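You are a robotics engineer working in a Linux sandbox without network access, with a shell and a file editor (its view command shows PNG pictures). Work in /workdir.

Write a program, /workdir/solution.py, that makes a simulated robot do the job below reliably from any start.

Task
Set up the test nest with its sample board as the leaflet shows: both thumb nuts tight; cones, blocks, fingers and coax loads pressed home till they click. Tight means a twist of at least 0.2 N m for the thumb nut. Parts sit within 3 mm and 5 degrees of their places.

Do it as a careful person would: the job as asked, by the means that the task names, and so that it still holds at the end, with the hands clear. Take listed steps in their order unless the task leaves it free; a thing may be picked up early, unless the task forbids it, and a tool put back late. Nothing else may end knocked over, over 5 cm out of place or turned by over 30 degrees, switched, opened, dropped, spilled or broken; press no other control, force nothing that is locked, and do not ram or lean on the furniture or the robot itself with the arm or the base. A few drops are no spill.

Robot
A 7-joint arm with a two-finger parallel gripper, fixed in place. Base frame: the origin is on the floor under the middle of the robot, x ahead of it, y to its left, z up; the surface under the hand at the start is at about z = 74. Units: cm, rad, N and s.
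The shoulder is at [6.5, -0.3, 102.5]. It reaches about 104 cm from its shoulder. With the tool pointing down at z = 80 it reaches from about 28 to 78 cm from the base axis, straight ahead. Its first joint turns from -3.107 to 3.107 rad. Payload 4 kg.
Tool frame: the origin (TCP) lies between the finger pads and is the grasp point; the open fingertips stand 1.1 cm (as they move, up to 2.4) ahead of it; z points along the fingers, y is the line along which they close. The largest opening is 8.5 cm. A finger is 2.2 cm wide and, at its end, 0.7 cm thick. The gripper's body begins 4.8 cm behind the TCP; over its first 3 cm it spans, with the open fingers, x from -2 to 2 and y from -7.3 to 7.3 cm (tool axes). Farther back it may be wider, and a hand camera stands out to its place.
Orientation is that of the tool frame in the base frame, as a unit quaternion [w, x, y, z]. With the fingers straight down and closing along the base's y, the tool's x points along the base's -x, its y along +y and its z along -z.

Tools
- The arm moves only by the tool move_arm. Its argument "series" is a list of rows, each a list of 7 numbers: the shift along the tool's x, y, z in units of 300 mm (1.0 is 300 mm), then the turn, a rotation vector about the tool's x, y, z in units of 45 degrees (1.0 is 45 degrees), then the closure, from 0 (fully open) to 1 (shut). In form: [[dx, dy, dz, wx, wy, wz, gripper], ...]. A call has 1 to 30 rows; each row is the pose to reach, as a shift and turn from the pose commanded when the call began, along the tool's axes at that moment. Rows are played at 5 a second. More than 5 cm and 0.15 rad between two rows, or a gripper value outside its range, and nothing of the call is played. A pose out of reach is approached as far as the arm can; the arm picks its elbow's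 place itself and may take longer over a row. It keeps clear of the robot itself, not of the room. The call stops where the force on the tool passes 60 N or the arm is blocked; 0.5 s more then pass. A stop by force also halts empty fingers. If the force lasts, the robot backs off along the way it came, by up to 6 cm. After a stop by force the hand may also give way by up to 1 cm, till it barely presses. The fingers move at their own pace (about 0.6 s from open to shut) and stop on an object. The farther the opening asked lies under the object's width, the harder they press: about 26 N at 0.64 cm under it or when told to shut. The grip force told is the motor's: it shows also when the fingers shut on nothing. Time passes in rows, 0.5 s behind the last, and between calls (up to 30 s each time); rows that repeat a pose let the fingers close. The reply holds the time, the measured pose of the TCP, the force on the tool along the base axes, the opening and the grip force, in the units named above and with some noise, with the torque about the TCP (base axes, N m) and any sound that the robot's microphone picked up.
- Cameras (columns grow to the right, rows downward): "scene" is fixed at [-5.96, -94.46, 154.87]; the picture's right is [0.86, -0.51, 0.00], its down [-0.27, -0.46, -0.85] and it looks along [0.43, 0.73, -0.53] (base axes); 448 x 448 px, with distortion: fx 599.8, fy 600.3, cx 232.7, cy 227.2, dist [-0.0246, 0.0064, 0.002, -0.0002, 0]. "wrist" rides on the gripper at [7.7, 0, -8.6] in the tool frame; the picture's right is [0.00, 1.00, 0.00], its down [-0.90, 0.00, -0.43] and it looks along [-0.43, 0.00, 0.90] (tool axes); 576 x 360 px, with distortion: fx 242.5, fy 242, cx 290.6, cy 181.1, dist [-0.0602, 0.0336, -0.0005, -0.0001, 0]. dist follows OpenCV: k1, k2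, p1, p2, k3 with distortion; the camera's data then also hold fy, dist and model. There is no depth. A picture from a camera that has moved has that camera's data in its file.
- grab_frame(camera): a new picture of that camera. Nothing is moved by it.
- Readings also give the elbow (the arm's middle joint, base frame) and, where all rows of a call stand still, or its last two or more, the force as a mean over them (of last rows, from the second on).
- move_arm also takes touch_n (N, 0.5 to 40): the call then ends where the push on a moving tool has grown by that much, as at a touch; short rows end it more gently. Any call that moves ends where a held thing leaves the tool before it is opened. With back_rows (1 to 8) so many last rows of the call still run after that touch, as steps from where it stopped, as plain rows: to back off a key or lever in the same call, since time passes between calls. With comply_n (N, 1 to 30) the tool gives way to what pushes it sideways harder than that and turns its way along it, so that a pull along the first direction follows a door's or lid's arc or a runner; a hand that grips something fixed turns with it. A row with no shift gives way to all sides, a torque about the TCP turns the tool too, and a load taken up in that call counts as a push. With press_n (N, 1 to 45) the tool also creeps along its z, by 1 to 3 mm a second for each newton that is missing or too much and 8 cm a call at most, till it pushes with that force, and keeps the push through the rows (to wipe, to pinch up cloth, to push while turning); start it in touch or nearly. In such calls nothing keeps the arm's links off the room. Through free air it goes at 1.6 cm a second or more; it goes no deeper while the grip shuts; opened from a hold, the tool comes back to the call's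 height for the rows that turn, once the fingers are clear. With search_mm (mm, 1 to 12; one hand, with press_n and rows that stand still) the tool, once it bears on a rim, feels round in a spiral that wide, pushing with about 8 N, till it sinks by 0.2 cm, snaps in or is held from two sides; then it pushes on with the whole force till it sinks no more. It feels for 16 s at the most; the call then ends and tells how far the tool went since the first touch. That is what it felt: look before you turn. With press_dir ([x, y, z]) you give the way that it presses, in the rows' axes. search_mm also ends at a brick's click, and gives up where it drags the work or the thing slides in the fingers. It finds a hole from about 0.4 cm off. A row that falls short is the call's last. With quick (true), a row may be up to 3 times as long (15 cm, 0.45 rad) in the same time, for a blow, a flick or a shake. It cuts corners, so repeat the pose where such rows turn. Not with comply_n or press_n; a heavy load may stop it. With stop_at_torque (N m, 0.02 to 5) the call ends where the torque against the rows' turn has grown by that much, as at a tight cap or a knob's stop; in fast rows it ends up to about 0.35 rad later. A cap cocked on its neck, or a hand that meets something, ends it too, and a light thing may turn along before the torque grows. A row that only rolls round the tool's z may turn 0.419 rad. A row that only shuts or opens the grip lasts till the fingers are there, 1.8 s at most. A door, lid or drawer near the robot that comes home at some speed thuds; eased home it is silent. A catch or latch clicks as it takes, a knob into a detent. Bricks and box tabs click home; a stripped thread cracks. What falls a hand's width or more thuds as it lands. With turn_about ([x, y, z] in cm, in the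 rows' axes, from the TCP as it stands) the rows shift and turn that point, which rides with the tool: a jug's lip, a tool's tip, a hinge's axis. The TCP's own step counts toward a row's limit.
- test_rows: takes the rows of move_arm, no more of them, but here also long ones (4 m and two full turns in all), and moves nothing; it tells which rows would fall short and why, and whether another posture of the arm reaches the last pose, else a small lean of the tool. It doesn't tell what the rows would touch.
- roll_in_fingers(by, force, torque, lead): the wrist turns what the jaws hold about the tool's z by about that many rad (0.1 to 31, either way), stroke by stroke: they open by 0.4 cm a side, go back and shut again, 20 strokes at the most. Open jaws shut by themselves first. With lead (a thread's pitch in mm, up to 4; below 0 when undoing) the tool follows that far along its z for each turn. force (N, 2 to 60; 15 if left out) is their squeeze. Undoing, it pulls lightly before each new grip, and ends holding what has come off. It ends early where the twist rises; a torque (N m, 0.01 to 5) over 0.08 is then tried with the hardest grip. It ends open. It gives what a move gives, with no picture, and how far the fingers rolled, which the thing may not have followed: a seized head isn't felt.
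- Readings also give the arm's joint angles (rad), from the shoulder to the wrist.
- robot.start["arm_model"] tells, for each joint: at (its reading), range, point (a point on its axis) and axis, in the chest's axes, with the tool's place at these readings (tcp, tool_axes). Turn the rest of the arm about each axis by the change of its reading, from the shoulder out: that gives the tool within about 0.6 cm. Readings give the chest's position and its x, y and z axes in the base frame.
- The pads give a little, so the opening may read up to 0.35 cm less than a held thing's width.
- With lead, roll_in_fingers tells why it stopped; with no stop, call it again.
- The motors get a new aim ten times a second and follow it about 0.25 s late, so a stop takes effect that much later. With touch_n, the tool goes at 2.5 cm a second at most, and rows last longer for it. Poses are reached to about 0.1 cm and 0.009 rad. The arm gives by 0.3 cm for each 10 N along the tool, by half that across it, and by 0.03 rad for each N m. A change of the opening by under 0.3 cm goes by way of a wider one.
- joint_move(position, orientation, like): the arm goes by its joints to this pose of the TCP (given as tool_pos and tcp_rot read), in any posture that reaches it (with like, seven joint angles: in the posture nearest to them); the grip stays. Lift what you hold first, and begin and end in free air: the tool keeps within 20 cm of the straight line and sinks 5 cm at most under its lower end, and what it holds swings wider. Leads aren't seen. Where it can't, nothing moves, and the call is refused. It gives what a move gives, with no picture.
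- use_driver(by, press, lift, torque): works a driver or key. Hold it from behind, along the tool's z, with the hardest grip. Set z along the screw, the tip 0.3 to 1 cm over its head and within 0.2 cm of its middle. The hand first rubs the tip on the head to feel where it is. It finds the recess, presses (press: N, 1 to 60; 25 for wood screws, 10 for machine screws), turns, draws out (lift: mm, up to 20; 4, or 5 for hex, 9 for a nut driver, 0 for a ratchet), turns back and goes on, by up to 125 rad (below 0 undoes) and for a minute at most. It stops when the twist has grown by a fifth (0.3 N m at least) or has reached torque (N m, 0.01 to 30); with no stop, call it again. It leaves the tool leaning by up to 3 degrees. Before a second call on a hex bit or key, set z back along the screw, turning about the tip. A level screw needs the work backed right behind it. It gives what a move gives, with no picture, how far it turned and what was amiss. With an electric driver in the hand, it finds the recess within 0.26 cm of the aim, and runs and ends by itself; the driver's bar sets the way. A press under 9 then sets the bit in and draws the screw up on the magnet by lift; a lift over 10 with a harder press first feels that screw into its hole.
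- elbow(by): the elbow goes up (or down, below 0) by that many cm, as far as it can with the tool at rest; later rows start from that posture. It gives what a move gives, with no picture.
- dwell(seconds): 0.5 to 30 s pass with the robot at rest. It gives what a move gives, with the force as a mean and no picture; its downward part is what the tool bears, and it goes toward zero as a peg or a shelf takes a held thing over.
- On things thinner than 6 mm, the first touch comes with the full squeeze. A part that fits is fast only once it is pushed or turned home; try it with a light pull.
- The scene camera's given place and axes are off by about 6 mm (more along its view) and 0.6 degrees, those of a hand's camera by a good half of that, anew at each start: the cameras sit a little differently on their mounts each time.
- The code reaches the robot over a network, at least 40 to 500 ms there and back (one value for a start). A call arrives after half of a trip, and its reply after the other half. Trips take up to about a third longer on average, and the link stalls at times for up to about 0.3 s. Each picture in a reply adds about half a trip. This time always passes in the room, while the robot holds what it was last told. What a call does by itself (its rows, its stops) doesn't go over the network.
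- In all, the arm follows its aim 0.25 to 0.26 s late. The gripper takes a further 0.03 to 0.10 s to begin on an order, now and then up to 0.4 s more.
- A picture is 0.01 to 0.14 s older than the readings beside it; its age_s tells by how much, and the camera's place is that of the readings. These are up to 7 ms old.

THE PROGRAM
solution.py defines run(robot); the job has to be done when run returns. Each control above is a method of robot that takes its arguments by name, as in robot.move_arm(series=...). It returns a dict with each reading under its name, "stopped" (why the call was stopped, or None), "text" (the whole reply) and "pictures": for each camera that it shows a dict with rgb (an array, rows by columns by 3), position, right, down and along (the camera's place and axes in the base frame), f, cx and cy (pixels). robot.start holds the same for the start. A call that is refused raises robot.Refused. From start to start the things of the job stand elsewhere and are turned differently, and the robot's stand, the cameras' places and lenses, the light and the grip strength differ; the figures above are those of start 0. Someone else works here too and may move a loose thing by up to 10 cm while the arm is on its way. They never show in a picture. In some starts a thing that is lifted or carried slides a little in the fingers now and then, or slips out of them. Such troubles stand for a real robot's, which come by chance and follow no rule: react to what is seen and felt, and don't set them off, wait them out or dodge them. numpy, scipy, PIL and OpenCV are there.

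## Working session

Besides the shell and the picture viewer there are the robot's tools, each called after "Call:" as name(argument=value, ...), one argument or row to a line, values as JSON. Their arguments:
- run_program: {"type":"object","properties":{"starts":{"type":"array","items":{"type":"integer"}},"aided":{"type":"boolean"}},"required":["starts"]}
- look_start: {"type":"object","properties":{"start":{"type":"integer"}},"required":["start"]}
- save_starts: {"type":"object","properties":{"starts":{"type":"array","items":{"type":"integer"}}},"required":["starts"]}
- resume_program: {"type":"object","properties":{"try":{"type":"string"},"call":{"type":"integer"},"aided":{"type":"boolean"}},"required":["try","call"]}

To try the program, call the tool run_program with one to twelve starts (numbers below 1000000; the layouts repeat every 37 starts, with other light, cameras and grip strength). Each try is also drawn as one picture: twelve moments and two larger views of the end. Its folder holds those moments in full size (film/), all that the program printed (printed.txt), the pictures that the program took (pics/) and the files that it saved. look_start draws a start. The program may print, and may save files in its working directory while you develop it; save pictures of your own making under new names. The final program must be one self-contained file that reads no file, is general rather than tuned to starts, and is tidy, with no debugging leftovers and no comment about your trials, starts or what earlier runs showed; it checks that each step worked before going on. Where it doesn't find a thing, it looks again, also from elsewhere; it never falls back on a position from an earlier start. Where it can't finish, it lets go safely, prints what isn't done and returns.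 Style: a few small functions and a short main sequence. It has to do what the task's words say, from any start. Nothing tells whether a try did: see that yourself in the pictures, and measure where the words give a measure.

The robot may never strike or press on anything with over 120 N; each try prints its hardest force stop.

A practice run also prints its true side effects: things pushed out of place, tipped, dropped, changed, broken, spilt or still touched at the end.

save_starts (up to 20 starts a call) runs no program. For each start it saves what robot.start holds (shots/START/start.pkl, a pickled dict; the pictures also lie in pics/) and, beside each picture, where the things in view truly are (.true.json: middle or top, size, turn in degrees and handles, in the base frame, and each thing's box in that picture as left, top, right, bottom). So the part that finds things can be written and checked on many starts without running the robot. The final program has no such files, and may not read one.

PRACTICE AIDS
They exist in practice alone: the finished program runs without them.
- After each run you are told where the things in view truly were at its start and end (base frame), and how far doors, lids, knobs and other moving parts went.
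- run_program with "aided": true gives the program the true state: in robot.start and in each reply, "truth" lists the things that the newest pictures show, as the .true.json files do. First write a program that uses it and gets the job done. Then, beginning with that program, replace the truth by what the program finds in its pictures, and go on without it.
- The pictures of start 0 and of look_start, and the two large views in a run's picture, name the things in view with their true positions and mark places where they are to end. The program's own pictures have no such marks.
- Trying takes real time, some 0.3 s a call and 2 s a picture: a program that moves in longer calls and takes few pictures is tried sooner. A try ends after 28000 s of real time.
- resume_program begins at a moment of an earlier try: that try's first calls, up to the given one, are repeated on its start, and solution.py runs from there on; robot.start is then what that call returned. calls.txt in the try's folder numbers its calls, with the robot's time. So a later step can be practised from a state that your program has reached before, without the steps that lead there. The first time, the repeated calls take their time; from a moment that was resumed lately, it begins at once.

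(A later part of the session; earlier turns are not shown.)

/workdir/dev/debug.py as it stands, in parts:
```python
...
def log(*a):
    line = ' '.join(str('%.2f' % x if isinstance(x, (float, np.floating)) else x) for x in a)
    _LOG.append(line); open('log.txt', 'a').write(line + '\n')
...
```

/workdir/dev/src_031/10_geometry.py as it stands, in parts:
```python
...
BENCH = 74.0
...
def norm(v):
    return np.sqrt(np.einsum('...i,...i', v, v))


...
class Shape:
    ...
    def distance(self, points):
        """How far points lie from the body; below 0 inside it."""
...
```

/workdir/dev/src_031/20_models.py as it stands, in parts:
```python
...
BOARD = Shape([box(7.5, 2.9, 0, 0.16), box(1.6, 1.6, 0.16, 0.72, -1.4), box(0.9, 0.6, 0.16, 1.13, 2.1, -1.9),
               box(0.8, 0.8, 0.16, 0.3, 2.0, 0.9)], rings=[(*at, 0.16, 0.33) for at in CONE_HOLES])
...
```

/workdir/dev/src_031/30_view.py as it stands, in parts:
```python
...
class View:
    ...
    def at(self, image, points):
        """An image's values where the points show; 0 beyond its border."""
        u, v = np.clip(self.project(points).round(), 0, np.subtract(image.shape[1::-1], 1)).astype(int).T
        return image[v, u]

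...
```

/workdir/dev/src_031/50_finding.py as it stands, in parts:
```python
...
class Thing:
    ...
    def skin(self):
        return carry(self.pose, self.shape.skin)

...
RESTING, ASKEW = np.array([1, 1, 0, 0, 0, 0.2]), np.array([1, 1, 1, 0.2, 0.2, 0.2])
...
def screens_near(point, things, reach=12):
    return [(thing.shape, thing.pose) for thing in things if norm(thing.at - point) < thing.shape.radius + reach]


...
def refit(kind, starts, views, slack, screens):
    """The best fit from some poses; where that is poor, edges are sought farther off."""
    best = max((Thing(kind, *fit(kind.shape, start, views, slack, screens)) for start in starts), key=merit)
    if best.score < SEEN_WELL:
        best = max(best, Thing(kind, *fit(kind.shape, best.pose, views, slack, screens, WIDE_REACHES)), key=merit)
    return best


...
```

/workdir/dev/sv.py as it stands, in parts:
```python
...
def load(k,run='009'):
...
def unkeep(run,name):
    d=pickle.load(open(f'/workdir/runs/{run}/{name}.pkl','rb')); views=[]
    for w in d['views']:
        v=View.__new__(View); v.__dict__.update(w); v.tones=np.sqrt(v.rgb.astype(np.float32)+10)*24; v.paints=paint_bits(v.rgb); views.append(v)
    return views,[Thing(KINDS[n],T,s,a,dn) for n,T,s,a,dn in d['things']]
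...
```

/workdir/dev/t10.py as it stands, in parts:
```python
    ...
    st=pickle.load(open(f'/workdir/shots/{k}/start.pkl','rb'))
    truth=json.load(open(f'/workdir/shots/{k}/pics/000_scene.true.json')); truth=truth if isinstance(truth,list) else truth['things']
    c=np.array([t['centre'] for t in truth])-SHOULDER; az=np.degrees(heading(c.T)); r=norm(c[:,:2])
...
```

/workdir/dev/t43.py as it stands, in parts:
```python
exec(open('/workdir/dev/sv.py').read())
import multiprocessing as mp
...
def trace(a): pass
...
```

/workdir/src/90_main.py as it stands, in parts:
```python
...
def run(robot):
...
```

Call:
run_program(
  starts=[145,222,224,226,228,231,233,235,238,239],
)

```text
start 145: the program ran to its end; ended at 1392 s after 607 calls; force stops 0; side effects: none; picture: runs/031_start145/film.png
truly, at the start (base frame, cm): test nest base middle [61.9, 6.3, 79.3], turned 85.0 degrees; sample board middle [50.8, -31.8, 76.1], turned 81.0 degrees; spacer sleeve middle [59.0, 51.3, 76.5], turned 62.0 degrees; spacer sleeve middle [88.2, 26.3, 76.5], turned -102.0 degrees; press plate middle [59.5, -25.5, 76.0], turned -90.0 degrees; guide cone middle [47.0, 43.0, 78.8], turned -90.0 degrees; guide cone middle [47.0, 38.0, 78.8], turned -90.0 degrees; guide cone middle [47.0, 33.0, 78.8], turned -90.0 degrees; guide cone middle [47.0, 28.0, 78.8], turned -90.0 degrees; probe block middle [51.4, 8.9, 75.3], turned -158.0 degrees; probe block middle [60.0, 31.1, 75.3], turned -75.0 degrees; probe block middle [42.8, 12.8, 75.3], turned 59.0 degrees; probe block middle [51.1, 50.1, 75.3], turned 71.0 degrees; thumb nut middle [45.3, 7.0, 74.7], turned -76.0 degrees; thumb nut middle [78.0, -2.6, 74.7], turned 94.0 degrees; push finger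 middle [77.1, 36.3, 74.7], turned -140.0 degrees
truly, at the end (base frame, cm): test nest base middle [61.9, 6.3, 79.3], turned 85.0 degrees; sample board middle [62.0, 6.3, 80.7], turned 85.0 degrees; spacer sleeve middle [61.0, -4.1, 79.9], turned 14.0 degrees; press plate middle [61.9, 6.4, 82.8], turned -95.0 degrees; guide cone middle [60.5, 12.9, 78.8], turned -126.0 degrees; guide cone middle [64.5, 12.5, 78.8], turned -125.0 degrees; guide cone middle [63.4, -0.2, 78.8], turned -125.0 degrees; guide cone middle [59.4, 0.1, 78.8], turned -125.0 degrees; thumb nut middle [61.0, -4.1, 83.9], turned -121.0 degrees; thumb nut middle [62.9, 16.8, 83.9], turned 125.0 degrees; push finger middle [63.6, 10.6, 82.5], turned -140.0 degrees; push finger middle [61.0, 10.9, 82.5], turned -140.0 degrees; push finger middle [62.8, 1.9, 82.5], turned 174.0 degrees; push finger middle [60.2, 2.1, 82.5], turned -155.0 degrees; coax load middle [67.2, 8.9, 78.9], turned -118.0 degrees; coax load middle [66.7, 2.9, 78.9], turned -163.0 degrees
The test nest is set up.
left 0  cpu 44 seeks 0 0 []

start 222: the program ran to its end; ended at 1494 s after 599 calls; force stops 0; side effects: none; picture: runs/031_start222/film.png
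truly, at the start (base frame, cm): test nest base middle [47.2, 6.6, 79.3], turned -39.0 degrees; sample board middle [37.1, -24.6, 76.0], turned 176.0 degrees; spacer sleeve middle [59.3, 53.8, 76.5], turned -93.0 degrees; spacer sleeve middle [49.1, 49.0, 76.5], turned 164.0 degrees; press plate middle [49.5, -20.5, 76.0], turned -90.0 degrees; guide cone middle [37.0, 48.0, 78.8], turned -90.0 degrees; guide cone middle [37.0, 43.0, 78.8], turned -90.0 degrees; guide cone middle [37.0, 38.0, 78.8], turned -90.0 degrees; guide cone middle [37.0, 33.0, 78.8], turned -90.0 degrees; probe block middle [52.7, 40.9, 75.3], turned 103.0 degrees; probe block middle [59.5, 25.4, 75.3], turned -132.0 degrees; probe block middle [65.8, 19.0, 75.3], turned 112.0 degrees; probe block middle [68.3, 41.1, 75.3], turned 45.0 degrees; thumb nut middle [72.8, -16.6, 74.7], turned -163.0 degrees; thumb nut middle [60.4, -37.3, 74.7], turned 145.0 degrees; push finger middle [32.9, 35.6, 74.7], turned -177.0 degrees
truly, at the end (base frame, cm): test nest base middle [47.3, 6.5, 79.3], turned -39.0 degrees; sample board middle [47.3, 6.6, 80.7], turned -39.0 degrees; spacer sleeve middle [39.1, 13.1, 79.9], turned 141.0 degrees; press plate middle [47.3, 6.5, 82.8], turned -39.0 degrees; thumb nut middle [55.4, 0.0, 83.9], turned -167.0 degrees; thumb nut middle [39.1, 13.1, 83.9], turned 170.0 degrees; push finger middle [49.9, 2.7, 82.5], turned -113.0 degrees; push finger middle [43.1, 8.2, 82.5], turned 156.0 degrees; push finger middle [44.7, 10.3, 82.5], turned -50.0 degrees; push finger middle [51.5, 4.7, 82.5], turned -32.0 degrees; coax load middle [46.5, 0.7, 78.9], turned 72.0 degrees; coax load middle [41.8, 4.5, 78.9], turned 166.0 degrees; leaflet middle [81.2, 13.6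, 87.3], turned -83.0 degrees
The test nest is set up.
left 0  cpu 39 seeks 0 0 []

start 224: the program ran to its end; ended at 1372 s after 571 calls; force stops 0; side effects: none; picture: runs/031_start224/film.png
truly, at the start (base frame, cm): test nest base middle [56.9, 8.8, 79.3], turned 87.0 degrees; sample board middle [70.5, -25.4, 74.6], turned 178.0 degrees; spacer sleeve middle [54.9, 34.1, 76.5], turned 34.0 degrees; spacer sleeve middle [46.5, 17.3, 76.5], turned 159.0 degrees; press plate middle [54.5, -25.5, 76.0], turned -90.0 degrees; guide cone middle [42.0, 43.0, 78.8], turned -90.0 degrees; guide cone middle [42.0, 38.0, 78.8], turned -90.0 degrees; guide cone middle [42.0, 33.0, 78.8], turned -90.0 degrees; guide cone middle [42.0, 28.0, 78.8], turned -90.0 degrees; probe block middle [54.8, 28.1, 75.3], turned -99.0 degrees; probe block middle [37.6, 49.0, 75.3], turned -39.0 degrees; probe block middle [36.2, 31.4, 75.3], turned -51.0 degrees; probe block middle [68.6, 26.5, 75.3], turned 63.0 degrees; thumb nut middle [65.2, -15.9, 74.7], turned -83.0 degrees; thumb nut middle [69.7, -3.8, 74.7], turned -96.0 degrees; push finger middle [45.1, 25.3, 76.6], turned 24.0 degrees
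truly, at the end (base frame, cm): test nest base middle [56.9, 8.8, 79.3], turned 86.0 degrees; sample board middle [57.0, 8.8, 80.7], turned 86.0 degrees; spacer sleeve middle [56.3, -1.7, 79.9], turned 0.0 degrees; spacer sleeve middle [57.6, 19.2, 79.9], turned 155.0 degrees; press plate middle [57.0, 8.8, 82.8], turned -94.0 degrees; guide cone middle [54.5, 2.5, 78.8], turned -138.0 degrees; guide cone middle [58.5, 2.3, 78.8], turned -139.0 degrees; guide cone middle [59.3, 15.0, 78.8], turned -124.0 degrees; guide cone middle [55.3, 15.3, 78.8], turned -110.0 degrees; thumb nut middle [56.3, -1.7, 83.9], turned -91.0 degrees; thumb nut middle [57.6, 19.3, 83.9], turned -96.0 degrees; push finger middle [55.4, 4.5, 82.5], turned 15.0 degrees; push finger middle [58.5, 13.1, 82.5], turned -137.0 degrees; push finger middle [55.9, 13.3, 82.5], turned -127.0 degrees; push finger middle [58.0, 4.3, 82.5], turned -139.0 degrees; coax load middle [61.7, 5.5, 78.9], turned 170.0 degrees
The test nest is set up.
left 0  cpu 49 seeks 2 0 []

start 226: the program ran to its end; ended at 1635 s after 747 calls; force stops 0; side effects: none; picture: runs/031_start226/film.png
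truly, at the start (base frame, cm): test nest base middle [46.5, -5.0, 79.3], turned -90.0 degrees; sample board middle [31.8, -35.4, 76.2], turned 46.0 degrees; spacer sleeve middle [26.9, 8.2, 76.5], turned 11.0 degrees; spacer sleeve middle [49.1, 26.0, 76.5], turned 19.0 degrees; press plate middle [44.5, -35.5, 76.0], turned -90.0 degrees; guide cone middle [32.0, 33.0, 78.8], turned -90.0 degrees; guide cone middle [32.0, 28.0, 78.8], turned -90.0 degrees; guide cone middle [32.0, 23.0, 78.8], turned -90.0 degrees; guide cone middle [32.0, 18.0, 78.8], turned -90.0 degrees; probe block middle [27.4, 3.7, 75.3], turned 29.0 degrees; probe block middle [44.5, 11.9, 75.3], turned -19.0 degrees; probe block middle [48.8, 38.4, 75.3], turned -140.0 degrees; probe block middle [31.9, -4.4, 75.3], turned -55.0 degrees; thumb nut middle [31.9, -13.9, 74.7], turned 153.0 degrees; thumb nut middle [53.0, -31.1, 74.7], turned -148.0 degrees; push finger middle [54.8, 30.0, 74.7], turned -31.0 degrees
truly, at the end (base frame, cm): test nest base middle [46.5, -5.0, 79.3], turned -90.0 degrees; sample board middle [46.5, -5.0, 80.7], turned -90.0 degrees; press plate middle [46.6, -5.1, 82.8], turned -90.0 degrees; thumb nut middle [46.5, 5.5, 83.9], turned 157.0 degrees; thumb nut middle [46.5, -15.5, 83.9], turned -61.0 degrees; push finger middle [45.3, -9.5, 82.5], turned 147.0 degrees; push finger middle [47.9, -0.7, 82.5], turned -104.0 degrees; push finger middle [47.9, -9.5, 82.5], turned -134.0 degrees; push finger middle [45.3, -0.7, 82.5], turned -135.0 degrees; coax load middle [41.5, -2.0, 78.9], turned -45.0 degrees; coax load middle [41.5, -8.0, 78.9], turned 113.0 degrees; leaflet middle [73.4, -0.9, 87.3], turned -105.0 degrees
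The test nest is set up.
left 0  cpu 157 seeks 5 2 ['MISHAP the arm was stopped on its way (stopped in row 11: the held thi', 'MISHAP the load did not go in t=1608.9 [41.53 -7.4  81.04] 1.32']

start 228: the program ran to its end; ended at 1557 s after 662 calls; force stops 0; side effects: none; picture: runs/031_start228/film.png
truly, at the start (base frame, cm): test nest base middle [56.9, 15.5, 79.3], turned 175.0 degrees; sample board middle [49.8, -23.7, 75.8], turned -69.0 degrees; spacer sleeve middle [60.6, 47.9, 76.5], turned 44.0 degrees; spacer sleeve middle [48.1, 28.0, 76.5], turned -8.0 degrees; press plate middle [59.5, -15.5, 76.0], turned -90.0 degrees; guide cone middle [47.0, 53.0, 78.8], turned -90.0 degrees; guide cone middle [47.0, 48.0, 78.8], turned -90.0 degrees; guide cone middle [47.0, 43.0, 78.8], turned -90.0 degrees; guide cone middle [47.0, 38.0, 78.8], turned -90.0 degrees; probe block middle [64.7, 29.9, 75.3], turned -56.0 degrees; probe block middle [50.6, 60.2, 75.3], turned -148.0 degrees; probe block middle [60.4, 62.5, 75.3], turned 61.0 degrees; probe block middle [71.8, 41.5, 75.3], turned 53.0 degrees; thumb nut middle [41.4, -1.0, 74.7], turned 176.0 degrees; thumb nut middle [54.2, 0.9, 74.7], turned 96.0 degrees; push finger middle [59.5, 43.0, 74.7], turned -119.0 degrees
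truly, at the end (base frame, cm): test nest base middle [56.9, 15.5, 79.3], turned 175.0 degrees; sample board middle [56.9, 15.5, 80.7], turned 175.0 degrees; spacer sleeve middle [46.5, 16.4, 79.9], turned 24.0 degrees; press plate middle [56.9, 15.5, 82.8], turned -5.0 degrees; guide cone middle [63.4, 17.0, 78.8], turned -125.0 degrees; guide cone middle [50.7, 18.1, 78.8], turned -110.0 degrees; thumb nut middle [46.4, 16.4, 83.9], turned 175.0 degrees; thumb nut middle [67.4, 14.7, 83.9], turned 81.0 degrees; push finger middle [52.4, 14.6, 82.5], turned -174.0 degrees; push finger middle [61.2, 13.9, 82.5], turned 129.0 degrees; push finger middle [52.7, 17.2, 82.5], turned -128.0 degrees; push finger middle [61.4, 16.5, 82.5], turned 13.0 degrees; coax load middle [54.3, 20.8, 78.9], turned 19.0 degrees; coax load middle [60.3, 20.3, 78.9], turned -29.0 degrees
The test nest is set up.
left 0  cpu 47 seeks 2 0 []

start 231: the program ran to its end; ended at 1540 s after 654 calls; force stops 1, the hardest at 60 N; side effects: none; picture: runs/031_start231/film.png
truly, at the start (base frame, cm): test nest base middle [39.0, -26.9, 79.3], turned 124.0 degrees; sample board middle [29.6, -73.3, 74.6], turned -116.0 degrees; spacer sleeve middle [59.2, -17.3, 76.5], turned 137.0 degrees; spacer sleeve middle [62.0, -34.1, 76.5], turned -161.0 degrees; press plate middle [17.0, -53.0, 76.0], turned -135.0 degrees; guide cone middle [56.6, 4.3, 78.8], turned -135.0 degrees; guide cone middle [53.0, 0.7, 78.8], turned -135.0 degrees; guide cone middle [49.5, -2.8, 78.8], turned -135.0 degrees; guide cone middle [46.0, -6.4, 78.8], turned -135.0 degrees; probe block middle [66.5, -19.5, 75.3], turned 157.0 degrees; probe block middle [61.5, -26.5, 75.3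], turned -178.0 degrees; probe block middle [26.8, -31.9, 75.3], turned -5.0 degrees; probe block middle [60.4, -5.4, 75.3], turned 102.0 degrees; thumb nut middle [25.9, -60.7, 74.7], turned 59.0 degrees; thumb nut middle [32.9, -77.2, 74.7], turned 6.0 degrees; push finger middle [53.3, -24.8, 74.7], turned -156.0 degrees
truly, at the end (base frame, cm): test nest base middle [39.1, -26.9, 79.3], turned 124.0 degrees; sample board middle [39.1, -27.0, 80.7], turned 124.0 degrees; spacer sleeve middle [33.3, -18.2, 79.9], turned 126.0 degrees; spacer sleeve middle [44.9, -35.7, 79.9], turned -173.0 degrees; press plate middle [39.1, -27.0, 82.8], turned -57.0 degrees; guide cone middle [44.3, -31.2, 78.8], turned -176.0 degrees; guide cone middle [33.8, -22.7, 78.8], turned -175.0 degrees; guide cone middle [40.9, -33.4, 78.8], turned -176.0 degrees; guide cone middle [37.2, -20.5, 78.8], turned -162.0 degrees; probe block middle [41.1, -30.1, 78.7], turned 123.0 degrees; probe block middle [39.7, -28.0, 78.7], turned 124.0 degrees; probe block middle [38.4, -25.9, 78.7], turned -56.0 degrees; probe block middle [37.0, -23.8, 78.7], turned 124.0 degrees; thumb nut middle [44.9, -35.7, 83.9], turned 67.0 degrees; thumb nut middle [33.2, -18.2, 83.9], turned -29.0 degrees; push finger middle [35.6, -24.0, 82.5], turned -162.0 degrees
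The test nest is set up.
left 0  cpu 58 seeks 6 1 ['MISHAP the arm was stopped on its way (the held thing left the tool; t']

start 233: the program ran to its end; ended at 1700 s after 686 calls; force stops 0; side effects: none; picture: runs/031_start233/film.png
truly, at the start (base frame, cm): test nest base middle [52.7, 17.3, 79.3], turned -178.0 degrees; sample board middle [68.6, -35.2, 74.6], turned 106.0 degrees; spacer sleeve middle [48.9, 42.3, 76.5], turned 152.0 degrees; spacer sleeve middle [57.5, 35.4, 76.5], turned 58.0 degrees; press plate middle [49.5, -20.5, 76.0], turned -90.0 degrees; guide cone middle [37.0, 48.0, 78.8], turned -90.0 degrees; guide cone middle [37.0, 43.0, 78.8], turned -90.0 degrees; guide cone middle [37.0, 38.0, 78.8], turned -90.0 degrees; guide cone middle [37.0, 33.0, 78.8], turned -90.0 degrees; probe block middle [52.8, 30.7, 75.3], turned 175.0 degrees; probe block middle [39.2, 57.7, 75.3], turned -117.0 degrees; probe block middle [34.7, 13.7, 75.3], turned -76.0 degrees; probe block middle [33.8, 60.1, 75.3], turned 70.0 degrees; thumb nut middle [44.3, 4.3, 74.7], turned -5.0 degrees; thumb nut middle [38.3, -7.0, 74.7], turned -59.0 degrees; push finger middle [58.1, 29.1, 74.7], turned -71.0 degrees
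truly, at the end (base frame, cm): test nest base middle [52.7, 17.3, 79.3], turned -178.0 degrees; sample board middle [52.7, 17.3, 80.7], turned -178.0 degrees; spacer sleeve middle [42.2, 17.0, 79.9], turned 52.0 degrees; press plate middle [52.6, 17.3, 82.8], turned 2.0 degrees; guide cone middle [46.2, 19.1, 78.8], turned -118.0 degrees; guide cone middle [59.0, 19.5, 78.8], turned -119.0 degrees; thumb nut middle [42.2, 17.0, 83.9], turned -15.0 degrees; thumb nut middle [63.2, 17.6, 83.9], turned -52.0 degrees; push finger middle [48.3, 15.9, 82.5], turned -13.0 degrees; push finger middle [57.1, 16.2, 82.5], turned -12.0 degrees; push finger middle [57.0, 18.8, 82.5], turned -15.0 degrees; push finger middle [48.2, 18.5, 82.5], turned 1.0 degrees; coax load middle [55.5, 22.4, 78.9], turned -86.0 degrees; coax load middle [49.5, 22.2, 78.9], turned 70.0 degrees; leaflet middle [82.8, 14.4, 87.3], turned -104.0 degrees
The test nest is set up.
left 0  cpu 61 seeks 6 1 ['MISHAP the arm was stopped on its way (the held thing left the tool; t']

start 235: the program ran to its end; ended at 1545 s after 613 calls; force stops 0; side effects: none; picture: runs/031_start235/film.png
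truly, at the start (base frame, cm): test nest base middle [48.1, 9.4, 79.3], turned -30.0 degrees; sample board middle [39.7, -19.8, 75.8], turned 85.0 degrees; spacer sleeve middle [58.5, 29.0, 76.5], turned -59.0 degrees; spacer sleeve middle [68.8, -2.2, 76.5], turned 104.0 degrees; press plate middle [54.4, -20.5, 76.0], turned -89.0 degrees; guide cone middle [42.0, 48.0, 78.8], turned -90.0 degrees; guide cone middle [42.0, 43.0, 78.8], turned -90.0 degrees; guide cone middle [42.0, 38.0, 78.8], turned -90.0 degrees; guide cone middle [42.0, 33.0, 78.8], turned -90.0 degrees; probe block middle [60.3, 50.2, 75.3], turned 10.0 degrees; probe block middle [59.8, 58.8, 75.3], turned 139.0 degrees; probe block middle [46.3, 25.4, 75.3], turned 135.0 degrees; probe block middle [69.0, 48.5, 75.3], turned -16.0 degrees; thumb nut middle [66.3, 6.8, 74.7], turned 7.0 degrees; thumb nut middle [47.9, -29.6, 74.7], turned 154.0 degrees; push finger middle [54.9, 50.2, 74.7], turned -127.0 degrees
truly, at the end (base frame, cm): test nest base middle [48.1, 9.4, 79.3], turned -30.0 degrees; sample board middle [48.1, 9.5, 80.7], turned -30.0 degrees; spacer sleeve middle [57.3, 4.2, 79.9], turned -89.0 degrees; spacer sleeve middle [39.0, 14.6, 79.9], turned 134.0 degrees; press plate middle [48.2, 9.4, 82.8], turned -30.0 degrees; guide cone middle [41.6, 10.9, 78.8], turned -120.0 degrees; guide cone middle [52.7, 4.5, 78.8], turned -120.0 degrees; thumb nut middle [39.0, 14.6, 83.9], turned -4.0 degrees; thumb nut middle [57.2, 4.2, 83.9], turned -137.0 degrees; push finger middle [43.7, 10.5, 82.5], turned -74.0 degrees; push finger middle [51.4, 6.1, 82.5], turned -18.0 degrees; push finger middle [45.0, 12.7, 82.5], turned -30.0 degrees; push finger middle [52.7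, 8.4, 82.5], turned -46.0 degrees; coax load middle [48.3, 3.6, 78.9], turned 37.0 degrees; coax load middle [43.0, 6.6, 78.9], turned 173.0 degrees; leaflet middle [86.8, 1.3, 87.3], turned -94.0 degrees
The test nest is set up.
left 0  cpu 46 seeks 2 0 []

start 238: the program ran to its end; ended at 1572 s after 634 calls; force stops 0; side effects: none; picture: runs/031_start238/film.png
truly, at the start (base frame, cm): test nest base middle [38.3, 17.5, 79.3], turned 5.0 degrees; sample board middle [34.3, 0.4, 74.6], turned -133.0 degrees; spacer sleeve middle [50.3, 35.4, 76.5], turned 47.0 degrees; spacer sleeve middle [44.7, 51.8, 76.5], turned 96.0 degrees; press plate middle [44.5, -20.5, 76.0], turned -90.0 degrees; guide cone middle [32.0, 48.0, 78.8], turned -90.0 degrees; guide cone middle [32.0, 43.0, 78.8], turned -90.0 degrees; guide cone middle [32.0, 38.0, 78.8], turned -90.0 degrees; guide cone middle [32.0, 33.0, 78.8], turned -90.0 degrees; probe block middle [56.6, 32.2, 75.3], turned -11.0 degrees; probe block middle [27.9, 40.8, 75.3], turned 151.0 degrees; probe block middle [57.1, 21.6, 75.3], turned -11.0 degrees; probe block middle [47.1, 57.8, 75.3], turned 14.0 degrees; thumb nut middle [52.1, 0.1, 74.7], turned 7.0 degrees; thumb nut middle [24.8, -26.5, 74.7], turned 98.0 degrees; push finger middle [54.6, 37.8, 74.7], turned -176.0 degrees
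truly, at the end (base frame, cm): test nest base middle [38.4, 17.6, 79.3], turned 5.0 degrees; sample board middle [38.4, 17.6, 80.7], turned 5.0 degrees; spacer sleeve middle [48.8, 18.5, 79.9], turned 40.0 degrees; spacer sleeve middle [27.9, 16.7, 79.9], turned 86.0 degrees; press plate middle [38.4, 17.6, 82.8], turned 5.0 degrees; guide cone middle [44.9, 16.1, 78.8], turned -131.0 degrees; guide cone middle [32.2, 15.0, 78.8], turned -115.0 degrees; thumb nut middle [27.9, 16.7, 83.9], turned 33.0 degrees; thumb nut middle [48.8, 18.5, 83.9], turned 154.0 degrees; push finger middle [33.9, 18.5, 82.5], turned -40.0 degrees; push finger middle [42.7, 19.3, 82.5], turned -55.0 degrees; push finger middle [34.1, 15.9, 82.5], turned -159.0 degrees; push finger middle [42.9, 16.7, 82.5], turned -159.0 degrees; coax load middle [41.8, 12.8, 78.9], turned -108.0 degrees; coax load middle [35.8, 12.3, 78.9], turned -153.0 degrees; leaflet middle [78.3, 17.0, 87.3], turned -82.0 degrees
The test nest is set up.
left 0  cpu 52 seeks 6 0 []

start 239: the program ran to its end; ended at 1487 s after 599 calls; force stops 0; side effects: none; picture: runs/031_start239/film.png
truly, at the start (base frame, cm): test nest base middle [53.0, 11.1, 79.3], turned -104.0 degrees; sample board middle [40.2, -32.6, 75.5], turned 103.0 degrees; spacer sleeve middle [52.1, 40.1, 76.5], turned -108.0 degrees; spacer sleeve middle [74.3, 36.5, 76.5], turned -46.0 degrees; press plate middle [49.5, -20.5, 76.0], turned -90.0 degrees; guide cone middle [37.0, 48.0, 78.8], turned -90.0 degrees; guide cone middle [37.0, 43.0, 78.8], turned -90.0 degrees; guide cone middle [37.0, 38.0, 78.8], turned -90.0 degrees; guide cone middle [37.0, 33.0, 78.8], turned -90.0 degrees; probe block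 middle [54.4, 44.9, 75.3], turned 84.0 degrees; probe block middle [58.9, 52.1, 75.3], turned 60.0 degrees; probe block middle [34.4, 11.0, 75.3], turned -93.0 degrees; probe block middle [66.8, 15.9, 75.3], turned 4.0 degrees; thumb nut middle [37.5, -5.5, 74.7], turned 95.0 degrees; thumb nut middle [67.0, -1.1, 74.7], turned -50.0 degrees; push finger middle [60.5, 43.5, 74.7], turned -59.0 degrees
truly, at the end (base frame, cm): test nest base middle [53.0, 11.1, 79.3], turned -104.0 degrees; sample board middle [53.1, 11.1, 80.7], turned -104.0 degrees; spacer sleeve middle [55.6, 21.3, 79.9], turned -122.0 degrees; spacer sleeve middle [50.5, 1.0, 79.9], turned -73.0 degrees; press plate middle [53.1, 11.2, 82.8], turned -104.0 degrees; guide cone middle [49.5, 5.4, 78.8], turned -134.0 degrees; guide cone middle [52.7, 17.8, 78.8], turned -119.0 degrees; probe block middle [54.0, 14.8, 78.7], turned 75.0 degrees; thumb nut middle [55.6, 21.3, 83.9], turned 102.0 degrees; thumb nut middle [50.5, 1.0, 83.9], turned -75.0 degrees; push finger middle [53.2, 6.6, 82.5], turned -89.0 degrees; push finger middle [55.4, 15.1, 82.5], turned -120.0 degrees; push finger middle [52.9, 15.7, 82.5], turned -38.0 degrees; push finger middle [50.7, 7.2, 82.5], turned 11.0 degrees; coax load middle [48.9, 15.3, 78.9], turned 98.0 degrees; coax load middle [47.5, 9.5, 78.9], turned 52.0 degrees
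The test nest is set up.
left 0  cpu 44 seeks 2 1 ['MISHAP the nest has been moved t=371.7 [47.67 12.6  96.15] 2.79']
```

```bash
cd /workdir; for d in runs/031_start*; do python3 - $d <<'E'
import sys,re
d=sys.argv[1]; t=open(d+'/trace.txt').read()
h=' '.join(re.findall(r'heard:([^|\n]*)',t))
F=max(sum(float(x)**2 for x in m.split(','))**.5 for m in re.findall(r'wrist_force: \[([^\]]*)\]',t))
print(d[-3:],'snap',h.count('snap'),'pop',h.count('pop'),'other',set(re.findall(r'[a-z]+',h))-{'snap','pop'},'torque',t.count('torque asked'),'leant',t.count('leant'),'maxF',round(F))
E
done
grep -n "stopped" runs/031_start231/trace.txt | grep -v "sank\|torque asked" | cut -c1-130,230-420
grep -v "^  \[" runs/031_start231/log.txt | grep -B8 -A32 "^MISHAP" | cut -c1-200
```

```text
145 snap 15 pop 1 other set() torque 2 leant 0 maxF 23
222 snap 14 pop 0 other set() torque 2 leant 0 maxF 22
224 snap 14 pop 0 other set() torque 2 leant 0 maxF 23
226 snap 14 pop 0 other set() torque 2 leant 0 maxF 21
228 snap 14 pop 0 other set() torque 2 leant 0 maxF 23
231 snap 14 pop 0 other {'thud'} torque 2 leant 0 maxF 22
233 snap 14 pop 0 other {'thud'} torque 2 leant 0 maxF 23
235 snap 14 pop 0 other set() torque 2 leant 0 maxF 23
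238 snap 14 pop 0 other set() torque 2 leant 0 maxF 22
239 snap 14 pop 0 other set() torque 2 leant 0 maxF 23
179:time: 428.0 | tool_pos: [32.39, -64.35, 77.16] | tcp_rot: [0.006, 0.848, 0.53, -0.001] | wrist_force: [0.5, -0.5, 0.4] | mean oint angles: [-1.227, 1.208, -0.154, 0.675, 0.152, 1.251, 2.243] | stops so far: 1, the hardest at 60 N | stopped in row 1: the force on the tool passed its limit at 60 N (the readings are fr
428:time: 1334.4 | tool_pos: [51.37, -38.64, 84.99] | tcp_rot: [-0.002, 0.998, 0.055, 0.0] | wrist_force: [0.1, 0.0, 0.0] | moment3, 1.189, 0.023, 1.101, 0.803] | heard: thud | stops so far: 1, the hardest at 60 N | stopped: the held thing left the tool; the commanded pose is now the measured one
  hold 0.73 2.48 [ 0.04 -0.01  0.07] [ 0.02  5.4  -0.03] 1.31
  bear [ 0.02 -0.02  0.51] [-0.4  0.1  5.4] 1.31 ['stops so far: 1, the hardest at 60 N']
  press 20 [-0.11  1.95  1.8 ] [-4.2  4.1 20.4] 0.00 ['stops so far: 1, the hardest at 60 N']
  top [ 0.02 -0.03  0.03] [-0.5  1.3  2.8] True
finger staging 0.53 0.00 up -0.00 0.00 t=1308.3 50.22
  see finger 1 0.79 [-0.05 -0.04 -0.  ] 0.85
  see finger 1 0.73 [ 0.01 -0.04 -0.  ] 0.23
  gripped 1.36 1.38 [-0.   -0.01  0.  ] [-0.2 -0.2  0.2]
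MISHAP the arm was stopped on its way (the held thing left the tool; the commanded pose is now the measured one) t=1334.4 [ 51.37 -38.64  84.99] 0.00
  seek finger 3 [(0.7324900334559127, array([ 44.62, -42.83,  74.69]), np.float64(8.133422328034512e-10), False)] 51.76 ('TRUE', [])
  seek finger 6 [(0.7229717785314773, array([ 44.61, -42.82,  74.69]), np.float64(8.506162802048708e-10), False)] 53.46 ('TRUE', [])
finger staging 0.92 0.00 up 0.00 0.00 t=1385.1 54.75
  see finger 1 0.76 [-0.03  0.11 -0.  ] 1.42
  see finger 1 0.54 [-0.05  0.02 -0.  ] 0.99
  gripped 4.29 4.27 [ 0.   -0.03  0.  ] [-0.5  0.4  0.4]
  hold 0.73 1.07 [-0.09  0.02  0.14] [-0.05 -0.    0.16] 4.29
  put [ 0.04 -0.03 -0.06] [-1.2 -0.3  3.2]
finger direct 3.50 0.68 pitch 45.00 t=1415.3 55.24
  see finger 1 0.79 [ 0.39 -0.09 -0.  ] 0.63
  see finger 1 0.66 [ 0.01 -0.01 -0.  ] 0.54
  gripped 1.30 1.38 [ 0.   -0.02  0.  ] [ 0.4 -0.2 -0.4]
  see plate 1 0.98 [-0.01  0.01 -0.  ] 0.00
  hold 0.69 0.87 [-0.06  0.04  0.08] [-0.1  -0.09  0.1 ] 1.30
  bear [ 0.02 -0.04  0.58] [-1.3  0.8  6. ] 1.30 ['stops so far: 1, the hardest at 60 N']
  press 20 [-0.09  1.94  1.87] [-4.7  3.6 19.9] 0.00 ['stops so far: 1, the hardest at 60 N']
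  top [ 0.03 -0.01  0.03] [-0.3  0.   2.7] True
load direct 1.08 0.00 pitch 0.00 t=1473.4 56.72
  see load 1 0.77 [-0.08 -0.04  0.  ] 0.00
  see load 1 0.71 [0.03 0.02 0.  ] 0.01
  gripped 1.42 1.44 [0.   0.03 0.  ] [-0.3 -0.4  0.3]
  hold 0.74 1.62 [ 0.02  0.02 -0.13] [ 0.02 -1.26 -0.  ] 1.37
  see base 1 0.53 [0.   0.02 0.  ] 0.08
  bear [ 0.02 -0.01  0.61] [-0.8  0.5  4. ] 1.37 ['stops so far: 1, the hardest at 60 N']
  press 20 [ 0.06 -0.01 -0.41] [-2.8  1.8 18. ] 1.33 ['heard: snap', 'stops so far: 1, the hardest at 60 N']
load direct 1.08 0.00 pitch 0.00 t=1507.7 57.71
  see load 1 0.78 [-0.01 -0.09  0.  ] 0.00
  see load 1 0.65 [-0.04  0.03  0.  ] 0.00
  gripped 1.42 1.44 [ 0.   -0.03  0.  ] [0.4 0.1 0.4]
  hold 0.83 2.39 [-0.02  0.01 -0.14] [ 0.01 -1.38 -0.  ] 1.42
  see base 1 0.58 [ 0.03 -0.03 -0.  ] 0.06
  bear [0.04 0.04 0.59] [-0.5  0.1  3.9] 1.42 ['stops so far: 1, the hardest at 60 N']
```

```bash
cd /workdir; grep -B12 -A10 "^MISHAP" runs/031_start239/log.txt | cut -c1-200; echo ------; grep -v "^  \[" runs/031_start226/log.txt | tail -22 | cut -c1-220
```

```text
  [025_see]
  see red block 1 0.80 [ 0.03  0.03 -0.  ] 0.44
  [026_see]
  gripped 2.79 2.80 [ 0.   -0.02  0.  ] [ 0.3 -0.6  0. ]
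  hold 0.96 1.54 [-0.13  0.    0.11] [ 0.03 -1.97 -0.05] 2.79
  [027_hold]
  see base 1 0.39 [0.03 0.03 0.  ] 0.12
  [028_see]
  seek base 3 [(0.7029539592969885, array([53.06, 11.12, 79.35]), np.float64(0.9999999999999999), False)] 27.34 ('TRUE', [])
  [029_seek]
  seek base 6 [(0.6784299638068318, array([53.06, 11.13, 79.35]), np.float64(0.9999999999999999), False)] 28.45 ('TRUE', [])
  [030_seek]
MISHAP the nest has been moved t=371.7 [47.67 12.6  96.15] 2.79
  [031_mishap]
  hold 0.93 2.72 [-0.19  0.    0.4 ] [ 0.01 -2.88 -0.01] 2.79
  [032_hold]
  see base 1 0.59 [ 0.04 -0.01 -0.  ] 0.13
  [033_see]
  bear [-0.04  0.06  0.28] [-3.2  1.4  4.1] 2.79 ['heard: snap']
  press 20 [-0.04  0.06  0.28] [-8.2  0.3 19.9] 2.79 []
blue block direct 1.14 0.00 pitch 0.00 t=400.5 28.67
  see blue block 1 0.82 [ 0.   -0.02  0.  ] 0.29
  [034_see]
------
load direct 1.02 0.00 pitch 0.00 t=1541.9 155.59
  see load 1 0.63 [-0.07  0.01 -0.  ] 0.01
  see load 1 0.64 [-0.02  0.02 -0.  ] 0.00
  gripped 1.44 1.44 [ 0.   -0.02  0.  ] [-0.2 -0.5 -0.1]
  hold 0.69 1.07 [ 0.03  0.03 -0.09] [ 0.06 -0.91  0.  ] 1.44
  see base 1 0.82 [ 0.07  0.01 -0.  ] 0.07
  bear [-0.03  0.01  0.64] [-1.1 -0.1  4.3] 1.44 []
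  press 20 [ 0.06  0.01 -0.49] [-2.3  0.7 19.3] 1.44 ['heard: snap']
load direct 1.03 0.00 pitch 0.00 t=1573.5 156.50
  see load 1 0.65 [-0.03 -0.03 -0.  ] 0.00
  see load 1 0.61 [-0.03  0.01  0.  ] 0.00
  gripped 1.45 1.44 [0.   0.06 0.  ] [0.5 0.4 0. ]
  hold 0.50 2.56 [-0.09  0.01  0.07] [ 0.03 -4.83  0.  ] 1.32
  see base 1 0.75 [ 0.02  0.01 -0.  ] 0.13
  bear [0.01 0.03 0.96] [0.  0.1 5. ] 1.32 []
  search [-0.05  0.61  0.8 ] [-2.7 -0.9  8.4] 1.32 ['the tool went since the first touch: [-0.06, 0.56, -0.18]']
MISHAP the load did not go in t=1608.9 [41.53 -7.4  81.04] 1.32
  hold 0.39 1.11 [ 0.04  0.01 -0.12] [ 0.02 -0.9   0.  ] 1.32
  see base 1 0.78 [-0.07 -0.06 -0.  ] 0.05
  bear [0.04 0.   0.8 ] [ 1.  -1.3  3.6] 1.32 []
  search [-0.08  0.03  0.26] [0.5 1.  1.4] 1.32 ['the tool went since the first touch: [-0.1, 0.02, -0.54]', 'stopped in row 8: it sank and bears again, or is held from two sides; the commanded pose is now the measured o
  press 20 [-0.01  0.03 -0.42] [-4.1  0.8 20.8] 1.32 ['heard: snap']
```

```bash
cd /workdir; sed -n 170,190p runs/031_start231/trace.txt | sed 's/| joint angles[^|]*//; s/| mean force[^|]*//' | cut -c1-420; grep -n -A34 "^board" runs/031_start231/log.txt | head -48 | cut -c1-200
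```

```text
time: 401.8 | tool_pos: [32.64, -60.28, 88.42] | tcp_rot: [-0.222, -0.632, 0.717, -0.193] | wrist_force: [-0.1, -0.9, 0.3] | moment: [0.0, -0.01, 0.0] | grip_width: 0.01 | gripper_force: 21.5 
time: 406.7 | tool_pos: [32.62, -60.29, 88.49] | tcp_rot: [-0.222, -0.632, 0.717, -0.193] | wrist_force: [0.6, -0.5, 0.7] | moment: [0.02, 0.0, -0.02] | grip_width: 6.33 | gripper_force: 0.1 
time: 409.0 | tool_pos: [31.88, -65.49, 86.48] | tcp_rot: [-0.09, -0.406, 0.908, -0.041] | wrist_force: [-0.3, -0.3, 0.6] | moment: [0.0, -0.02, 0.03] | grip_width: 6.33 | gripper_force: 0.0 
time: 417.5 | tool_pos: [31.58, -65.21, 86.37] | tcp_rot: [0.005, 0.994, -0.048, 0.1] | wrist_force: [0.0, -0.9, 0.1] | moment: [-0.01, 0.0, -0.02] | grip_width: 6.33 | gripper_force: 0.1 
time: 420.4 | tool_pos: [32.31, -64.31, 82.71] | tcp_rot: [0.002, 0.85, 0.527, 0.001] | wrist_force: [-0.4, -0.9, 0.2] | moment: [0.03, -0.01, 0.0] | grip_width: 6.33 | gripper_force: 0.2 
time: 422.0 | tool_pos: [32.27, -64.23, 82.52] | tcp_rot: [0.001, 0.85, 0.526, 0.002] | wrist_force: [-0.4, 0.6, -0.3] | moment: [0.03, -0.04, 0.01] | grip_width: 4.31 | gripper_force: 0.0 
time: 423.1 | tool_pos: [32.25, -64.15, 81.35] | tcp_rot: [0.006, 0.848, 0.53, -0.001] | wrist_force: [0.8, 0.8, -1.2] | moment: [0.0, 0.02, -0.01] | grip_width: 4.31 | gripper_force: 0.0 
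time: 425.7 | tool_pos: [32.27, -64.26, 77.25] | tcp_rot: [0.006, 0.848, 0.53, -0.001] | wrist_force: [-0.8, 0.0, 0.5] | moment: [0.01, 0.02, 0.02] | grip_width: 4.31 | gripper_force: 0.0 
time: 426.9 | tool_pos: [32.29, -64.17, 76.78] | tcp_rot: [0.005, 0.848, 0.53, -0.001] | wrist_force: [0.0, -0.1, -0.1] | moment: [-0.01, -0.01, -0.01] | grip_width: 4.31 | gripper_force: 0.1 
time: 428.0 | tool_pos: [32.39, -64.35, 77.16] | tcp_rot: [0.006, 0.848, 0.53, -0.001] | wrist_force: [0.5, -0.5, 0.4] | moment: [0.02, 0.03, 0.01] | grip_width: 0.0 | gripper_force: 16.3 | stops so far: 1, the hardest at 60 N | stopped in row 1: the force on the tool passed its limit at 60 N (the readings are from after the stop); the commanded pose is now the measured one
time: 429.5 | tool_pos: [32.37, -64.32, 77.15] | tcp_rot: [0.006, 0.848, 0.53, -0.001] | wrist_force: [0.4, 0.6, 0.2] | moment: [0.01, -0.02, -0.01] | grip_width: 3.88 | gripper_force: 0.0 | stops so far: 1, the hardest at 60 N
time: 431.0 | tool_pos: [32.33, -64.27, 80.21] | tcp_rot: [0.007, 0.848, 0.53, -0.001] | wrist_force: [-0.4, -0.3, -0.2] | moment: [0.04, -0.02, 0.0] | grip_width: 3.88 | gripper_force: 0.1 | stops so far: 1, the hardest at 60 N
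time: 432.6 | tool_pos: [32.34, -64.35, 95.7] | tcp_rot: [0.007, 0.848, 0.53, -0.001] | wrist_force: [1.0, 0.2, -1.1] | moment: [-0.03, 0.0, 0.04] | grip_width: 3.88 | gripper_force: 0.1 | stops so far: 1, the hardest at 60 N
time: 440.0 | tool_pos: [31.76, -64.53, 95.61] | tcp_rot: [0.098, 0.814, -0.554, 0.143] | wrist_force: [-0.5, 0.4, -0.8] | moment: [0.02, 0.04, 0.01] | grip_width: 3.88 | gripper_force: 0.0 | stops so far: 1, the hardest at 60 N
time: 443.0 | tool_pos: [30.54, -67.46, 95.54] | tcp_rot: [-0.09, -0.409, 0.907, -0.042] | wrist_force: [0.2, -0.9, -0.2] | moment: [0.02, 0.02, 0.0] | grip_width: 3.88 | gripper_force: 0.1 | stops so far: 1, the hardest at 60 N
time: 450.6 | tool_pos: [34.13, -65.54, 95.5] | tcp_rot: [0.005, 0.994, -0.047, 0.097] | wrist_force: [0.5, 0.9, -0.3] | moment: [-0.02, 0.01, -0.01] | grip_width: 3.88 | gripper_force: 0.0 | stops so far: 1, the hardest at 60 N
time: 461.7 | tool_pos: [32.61, -66.07, 95.5] | tcp_rot: [-0.09, -0.416, 0.904, -0.041] | wrist_force: [0.2, 0.4, -0.3] | moment: [0.01, 0.01, 0.03] | grip_width: 3.88 | gripper_force: 0.1 | stops so far: 1, the hardest at 60 N
time: 462.8 | tool_pos: [33.05, -67.04, 89.3] | tcp_rot: [-0.09, -0.416, 0.904, -0.041] | wrist_force: [0.6, 0.5, 1.3] | moment: [0.02, 0.01, -0.01] | grip_width: 3.88 | gripper_force: 0.0 | stops so far: 1, the hardest at 60 N
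time: 470.9 | tool_pos: [33.85, -66.18, 89.32] | tcp_rot: [0.003, 0.994, -0.041, 0.098] | wrist_force: [-1.4, -0.5, 0.5] | moment: [0.03, 0.02, -0.02] | grip_width: 3.88 | gripper_force: 0.1 | stops so far: 1, the hardest at 60 N
time: 475.6 | tool_pos: [30.58, -66.01, 87.92] | tcp_rot: [0.15, 0.87, -0.469, 0.025] | wrist_force: [0.0, -0.6, 0.9] | moment: [0.05, 0.01, -0.03] | grip_width: 3.88 | gripper_force: 0.1 | stops so far: 1, the hardest at 60 N
time: 480.2 | tool_pos: [34.0, -61.25, 89.3] | tcp_rot: [-0.22, -0.638, 0.711, -0.195] | wrist_force: [0.4, -0.1, -0.7] | moment: [0.01, -0.01, 0.0] | grip_width: 3.88 | gripper_force: 0.1 | stops so far: 1, the hardest at 60 N
108:board direct 1.01 0.00 pitch 0.00 t=401.8 30.56
109-  see board 3 0.63 [ 0.03 -0.07  0.24] 0.96
110-  [036_see]
111-  see board 1 0.48 [ 0.04  0.03 -0.  ] 0.03
112-  [037_see]
113-  gripped 0.00 3.20 [-0.    0.14  0.  ] [ 0.5 -0.5  0.4]
114-  note not lifted stopped in row 1: the force on the tool passed its limit at 60 N (the readings are from after the stop); the commanded pose is now the measured one [ 0.5 -0.5  0.4]
115-  seek board 3 [(0.8001817095803391, array([ 33.16, -66.39,  74.57]), np.float64(1.0), False)] 34.34 ('TRUE', [])
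116-  [038_seek]
117-  seek board 6 [(0.7233109040501358, array([ 33.19, -66.41,  74.57]), np.float64(1.0), False)] 38.09 ('TRUE', [])
118-  [039_seek]
119:board direct 1.01 0.00 pitch 0.00 t=481.1 38.12
120-  see board 3 0.75 [-0.01 -0.02  0.13] 0.20
121-  [040_see]
122-  see board 1 0.60 [ 0.02  0.03 -0.  ] 0.09
123-  [041_see]
124-  gripped 3.22 3.20 [ 0.    0.02 -0.  ] [-0.6  1.1 -0.3]
125-  hold 0.63 1.06 [-0.03  0.    0.1 ] [ 0.18 -0.13 -0.02] 3.22
126-  [042_hold]
127-  see base 1 0.68 [ 0.04 -0.01  0.  ] 0.10
128-  [043_see]
129-  bear [ 0.01 -0.04  0.14] [-1.2  0.2  4.5] 3.22 ['stops so far: 1, the hardest at 60 N']
130-sleeve direct 0.59 0.00 pitch 0.00 t=530.1 39.54
131-  see sleeve 1 0.80 [-0.07 -0.   -0.  ] 0.01
132-  [044_see]
133-  see sleeve 1 0.76 [-0.06  0.04  0.  ] 0.04
134-  [045_see]
135-  gripped 2.19 2.18 [-0.   -0.01  0.  ] [-0.7 -0.1 -0.3]
136-  hold 0.63 0.49 [-0.02  0.01  0.04] [-0.16  0.39  0.  ] 2.19
137-  [046_hold]
138-  see base 1 0.80 [-0.01  0.01 -0.  ] 0.00
139-  [047_see]
140-  bear [-0.05  0.02  0.01] [-1.5  1.5  6.1] 2.19 ['stops so far: 1, the hardest at 60 N']
141-  see sleeve 1 0.55 [0.02 0.   0.  ] 0.01
142-  [048_see]
143-sleeve direct 0.60 0.00 pitch 0.00 t=562.4 40.33
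144-  see sleeve 1 0.86 [-0.1  -0.02  0.  ] 0.00
145-  [049_see]
146-  see sleeve 1 0.79 [-0.03 -0.02  0.  ] 0.02
147-  [050_see]
148-  gripped 2.10 2.18 [ 0.   -0.07  0.  ] [-0.3  0.5  0.8]
149-  hold 0.74 0.57 [ 0.01  0.02 -0.01] [ 0.08  0.31 -0.  ] 2.10
150-  [051_hold]
151-  see base 1 0.77 [-0.01 -0.03 -0.  ] 0.11
152-  [052_see]
153-  bear [-0.02  0.04  0.03] [-0.7 -0.3  4.9] 2.10 ['stops so far: 1, the hardest at 60 N']
```

```bash
cd /workdir; cat > dev/t44.py <<'E'
exec(open('/workdir/dev/sv.py').read())
import re
res=[]
for f in sorted(glob.glob('runs/02[789]_start*/log.txt')+glob.glob('runs/031_start*/log.txt')):
    L=open(f).read().split('\n'); run=f.split('/')[1]; k=int(run.split('start')[1])%37
    i=next((i for i,l in enumerate(L) if l.startswith('  see board 3')),None)
    if i is None or any('seek board' in l for l in L[:i]): continue
    views,things=unkeep(run,L[i+1].strip()[1:-1]); b=next(t for t in things if t.shape is BOARD); others=[t for t in things if t is not b]
    tr=json.load(open(f'shots/{k}/pics/000_scene.true.json')); tr=tr if isinstance(tr,list) else tr['things']
    t=next((t for t in tr if 'board' in t['name']),None)
    if not t or norm(np.subtract(t['centre'],b.at))>1: continue
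    n=refit(b.kind,[b.pose],views,ASKEW,screens_near(b.at,others))
    gb=n.skin[:,2].min()-BENCH; go=min(o.distance(n.skin).min() for o in others)
    gap=min(gb,max(0,go))
    print(run,'askew',int(b.askew),'true z',t['centre'][2],'tilt',t['tilt'],'survey %.2f fit %.2f tilt %.1f gaps %.2f %.2f grounded %.2f'%(b.at[2],n.at[2],np.degrees(np.arccos(n.pose[2,2])),gb,go,n.at[2]-gap))
    res.append((n.at[2]-t['centre'][2],n.at[2]-gap-t['centre'][2]))
print(np.abs(res).mean(0),np.max(res,0),np.min(res,0))
E
timeout 500 python3 dev/t44.py
```

```text
027_start112 askew 1 true z 75.7 tilt 8 survey 75.63 fit 75.77 tilt 8.0 gaps 0.10 0.16 grounded 75.68
027_start119 askew 0 true z 76.2 tilt 0 survey 76.17 fit 76.23 tilt 0.5 gaps 1.60 0.06 grounded 76.17
027_start121 askew 0 true z 74.6 tilt 0 survey 74.56 fit 74.63 tilt 0.5 gaps 0.01 4.55 grounded 74.62
027_start123 askew 0 true z 74.6 tilt 0 survey 74.56 fit 74.67 tilt 0.6 gaps 0.02 1.10 grounded 74.65
027_start125 askew 0 true z 76.2 tilt 0 survey 76.17 fit 76.24 tilt 1.1 gaps 1.56 0.01 grounded 76.23
027_start130 askew 0 true z 76.2 tilt 0 survey 76.16 fit 76.26 tilt 1.1 gaps 1.61 0.06 grounded 76.20
027_start131 askew 0 true z 74.6 tilt 0 survey 74.56 fit 74.56 tilt 0.3 gaps -0.04 4.74 grounded 74.60
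027_start134 askew 1 true z 75.7 tilt 9 survey 75.80 fit 75.72 tilt 9.3 gaps -0.02 0.01 grounded 75.74
027_start138 askew 0 true z 76.1 tilt 8 survey 76.17 fit 76.10 tilt 8.4 gaps 0.45 -0.01 grounded 76.10
027_start141 askew 0 true z 74.6 tilt 0 survey 74.57 fit 74.68 tilt 1.1 gaps 0.05 3.20 grounded 74.63
028_start114 askew 1 true z 75.6 tilt 7 survey 75.64 fit 75.73 tilt 6.9 gaps 0.23 0.15 grounded 75.58
028_start116 askew 0 true z 74.6 tilt 0 survey 74.57 fit 74.76 tilt 1.5 gaps -0.02 2.93 grounded 74.78
028_start118 askew 0 true z 74.6 tilt 0 survey 74.57 fit 74.59 tilt 0.1 gaps 0.02 2.00 grounded 74.58
028_start126 askew 0 true z 74.6 tilt 0 survey 74.56 fit 74.56 tilt 0.1 gaps -0.03 0.42 grounded 74.58
028_start129 askew 0 true z 76.2 tilt 0 survey 76.17 fit 76.27 tilt 0.9 gaps 1.63 0.06 grounded 76.21
028_start132 askew 0 true z 74.6 tilt 0 survey 74.57 fit 74.62 tilt 0.3 gaps 0.01 0.59 grounded 74.61
028_start133 askew 1 true z 74.8 tilt 5 survey 74.87 fit 74.88 tilt 4.3 gaps 0.07 0.15 grounded 74.82
028_start134 askew 1 true z 75.7 tilt 9 survey 75.79 fit 75.77 tilt 9.1 gaps 0.03 0.07 grounded 75.74
028_start135 askew 1 true z 76.1 tilt 24 survey 76.07 fit 76.03 tilt 25.1 gaps -0.08 0.03 grounded 76.11
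028_start136 askew 1 true z 76.0 tilt 8 survey 76.06 fit 75.89 tilt 7.8 gaps 0.28 -0.10 grounded 75.89
029_start137 askew 1 true z 74.8 tilt 2 survey 74.83 fit 74.78 tilt 1.9 gaps -0.04 0.15 grounded 74.82
029_start139 askew 1 true z 75.4 tilt 6 survey 75.45 fit 75.48 tilt 5.8 gaps 0.13 0.07 grounded 75.41
029_start140 askew 1 true z 76.0 tilt 8 survey 76.04 fit 76.05 tilt 7.5 gaps 0.50 0.04 grounded 76.01
029_start142 askew 1 true z 76.2 tilt 12 survey 76.25 fit 76.19 tilt 11.9 gaps 0.06 0.07 grounded 76.13
029_start143 askew 1 true z 75.9 tilt 10 survey 76.02 fit 75.88 tilt 9.7 gaps 0.04 -0.01 grounded 75.88
029_start144 askew 1 true z 76.1 tilt 8 survey 76.15 fit 76.16 tilt 8.1 gaps 0.47 0.06 grounded 76.09
029_start145 askew 1 true z 76.1 tilt 11 survey 76.05 fit 75.91 tilt 10.5 gaps -0.12 -0.17 grounded 76.02
029_start146 askew 0 true z 76.2 tilt 0 survey 76.17 fit 76.19 tilt 0.4 gaps 1.58 0.01 grounded 76.18
029_start147 askew 1 true z 76.0 tilt 11 survey 76.07 fit 76.06 tilt 11.1 gaps 0.03 0.09 grounded 76.03
029_start168 askew 0 true z 74.6 tilt 0 survey 74.56 fit 74.67 tilt 1.2 gaps 0.00 4.71 grounded 74.66
031_start145 askew 1 true z 76.1 tilt 11 survey 76.15 fit 76.09 tilt 10.8 gaps 0.07 0.09 grounded 76.03
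031_start222 askew 1 true z 76.0 tilt 20 survey 75.99 fit 76.05 tilt 19.4 gaps 0.34 0.04 grounded 76.00
031_start224 askew 0 true z 74.6 tilt 0 survey 74.57 fit 74.47 tilt 0.3 gaps -0.13 3.91 grounded 74.60
031_start226 askew 0 true z 76.2 tilt 0 survey 76.17 fit 76.20 tilt 0.8 gaps 1.59 0.00 grounded 76.20
031_start228 askew 1 true z 75.8 tilt 9 survey 75.79 fit 75.83 tilt 9.0 gaps 0.02 0.09 grounded 75.81
031_start233 askew 0 true z 74.6 tilt 0 survey 74.57 fit 74.57 tilt 2.0 gaps -0.14 8.82 grounded 74.71
031_start235 askew 1 true z 75.8 tilt 20 survey 75.73 fit 75.80 tilt 19.9 gaps 0.09 0.10 grounded 75.71
031_start238 askew 0 true z 74.6 tilt 0 survey 74.57 fit 74.58 tilt 0.1 gaps 0.00 2.90 grounded 74.58
031_start239 askew 1 true z 75.5 tilt 6 survey 75.50 fit 75.49 tilt 6.4 gaps 0.06 0.08 grounded 75.43
[0.05 0.03] [0.16 0.18] [-0.19 -0.11]
```

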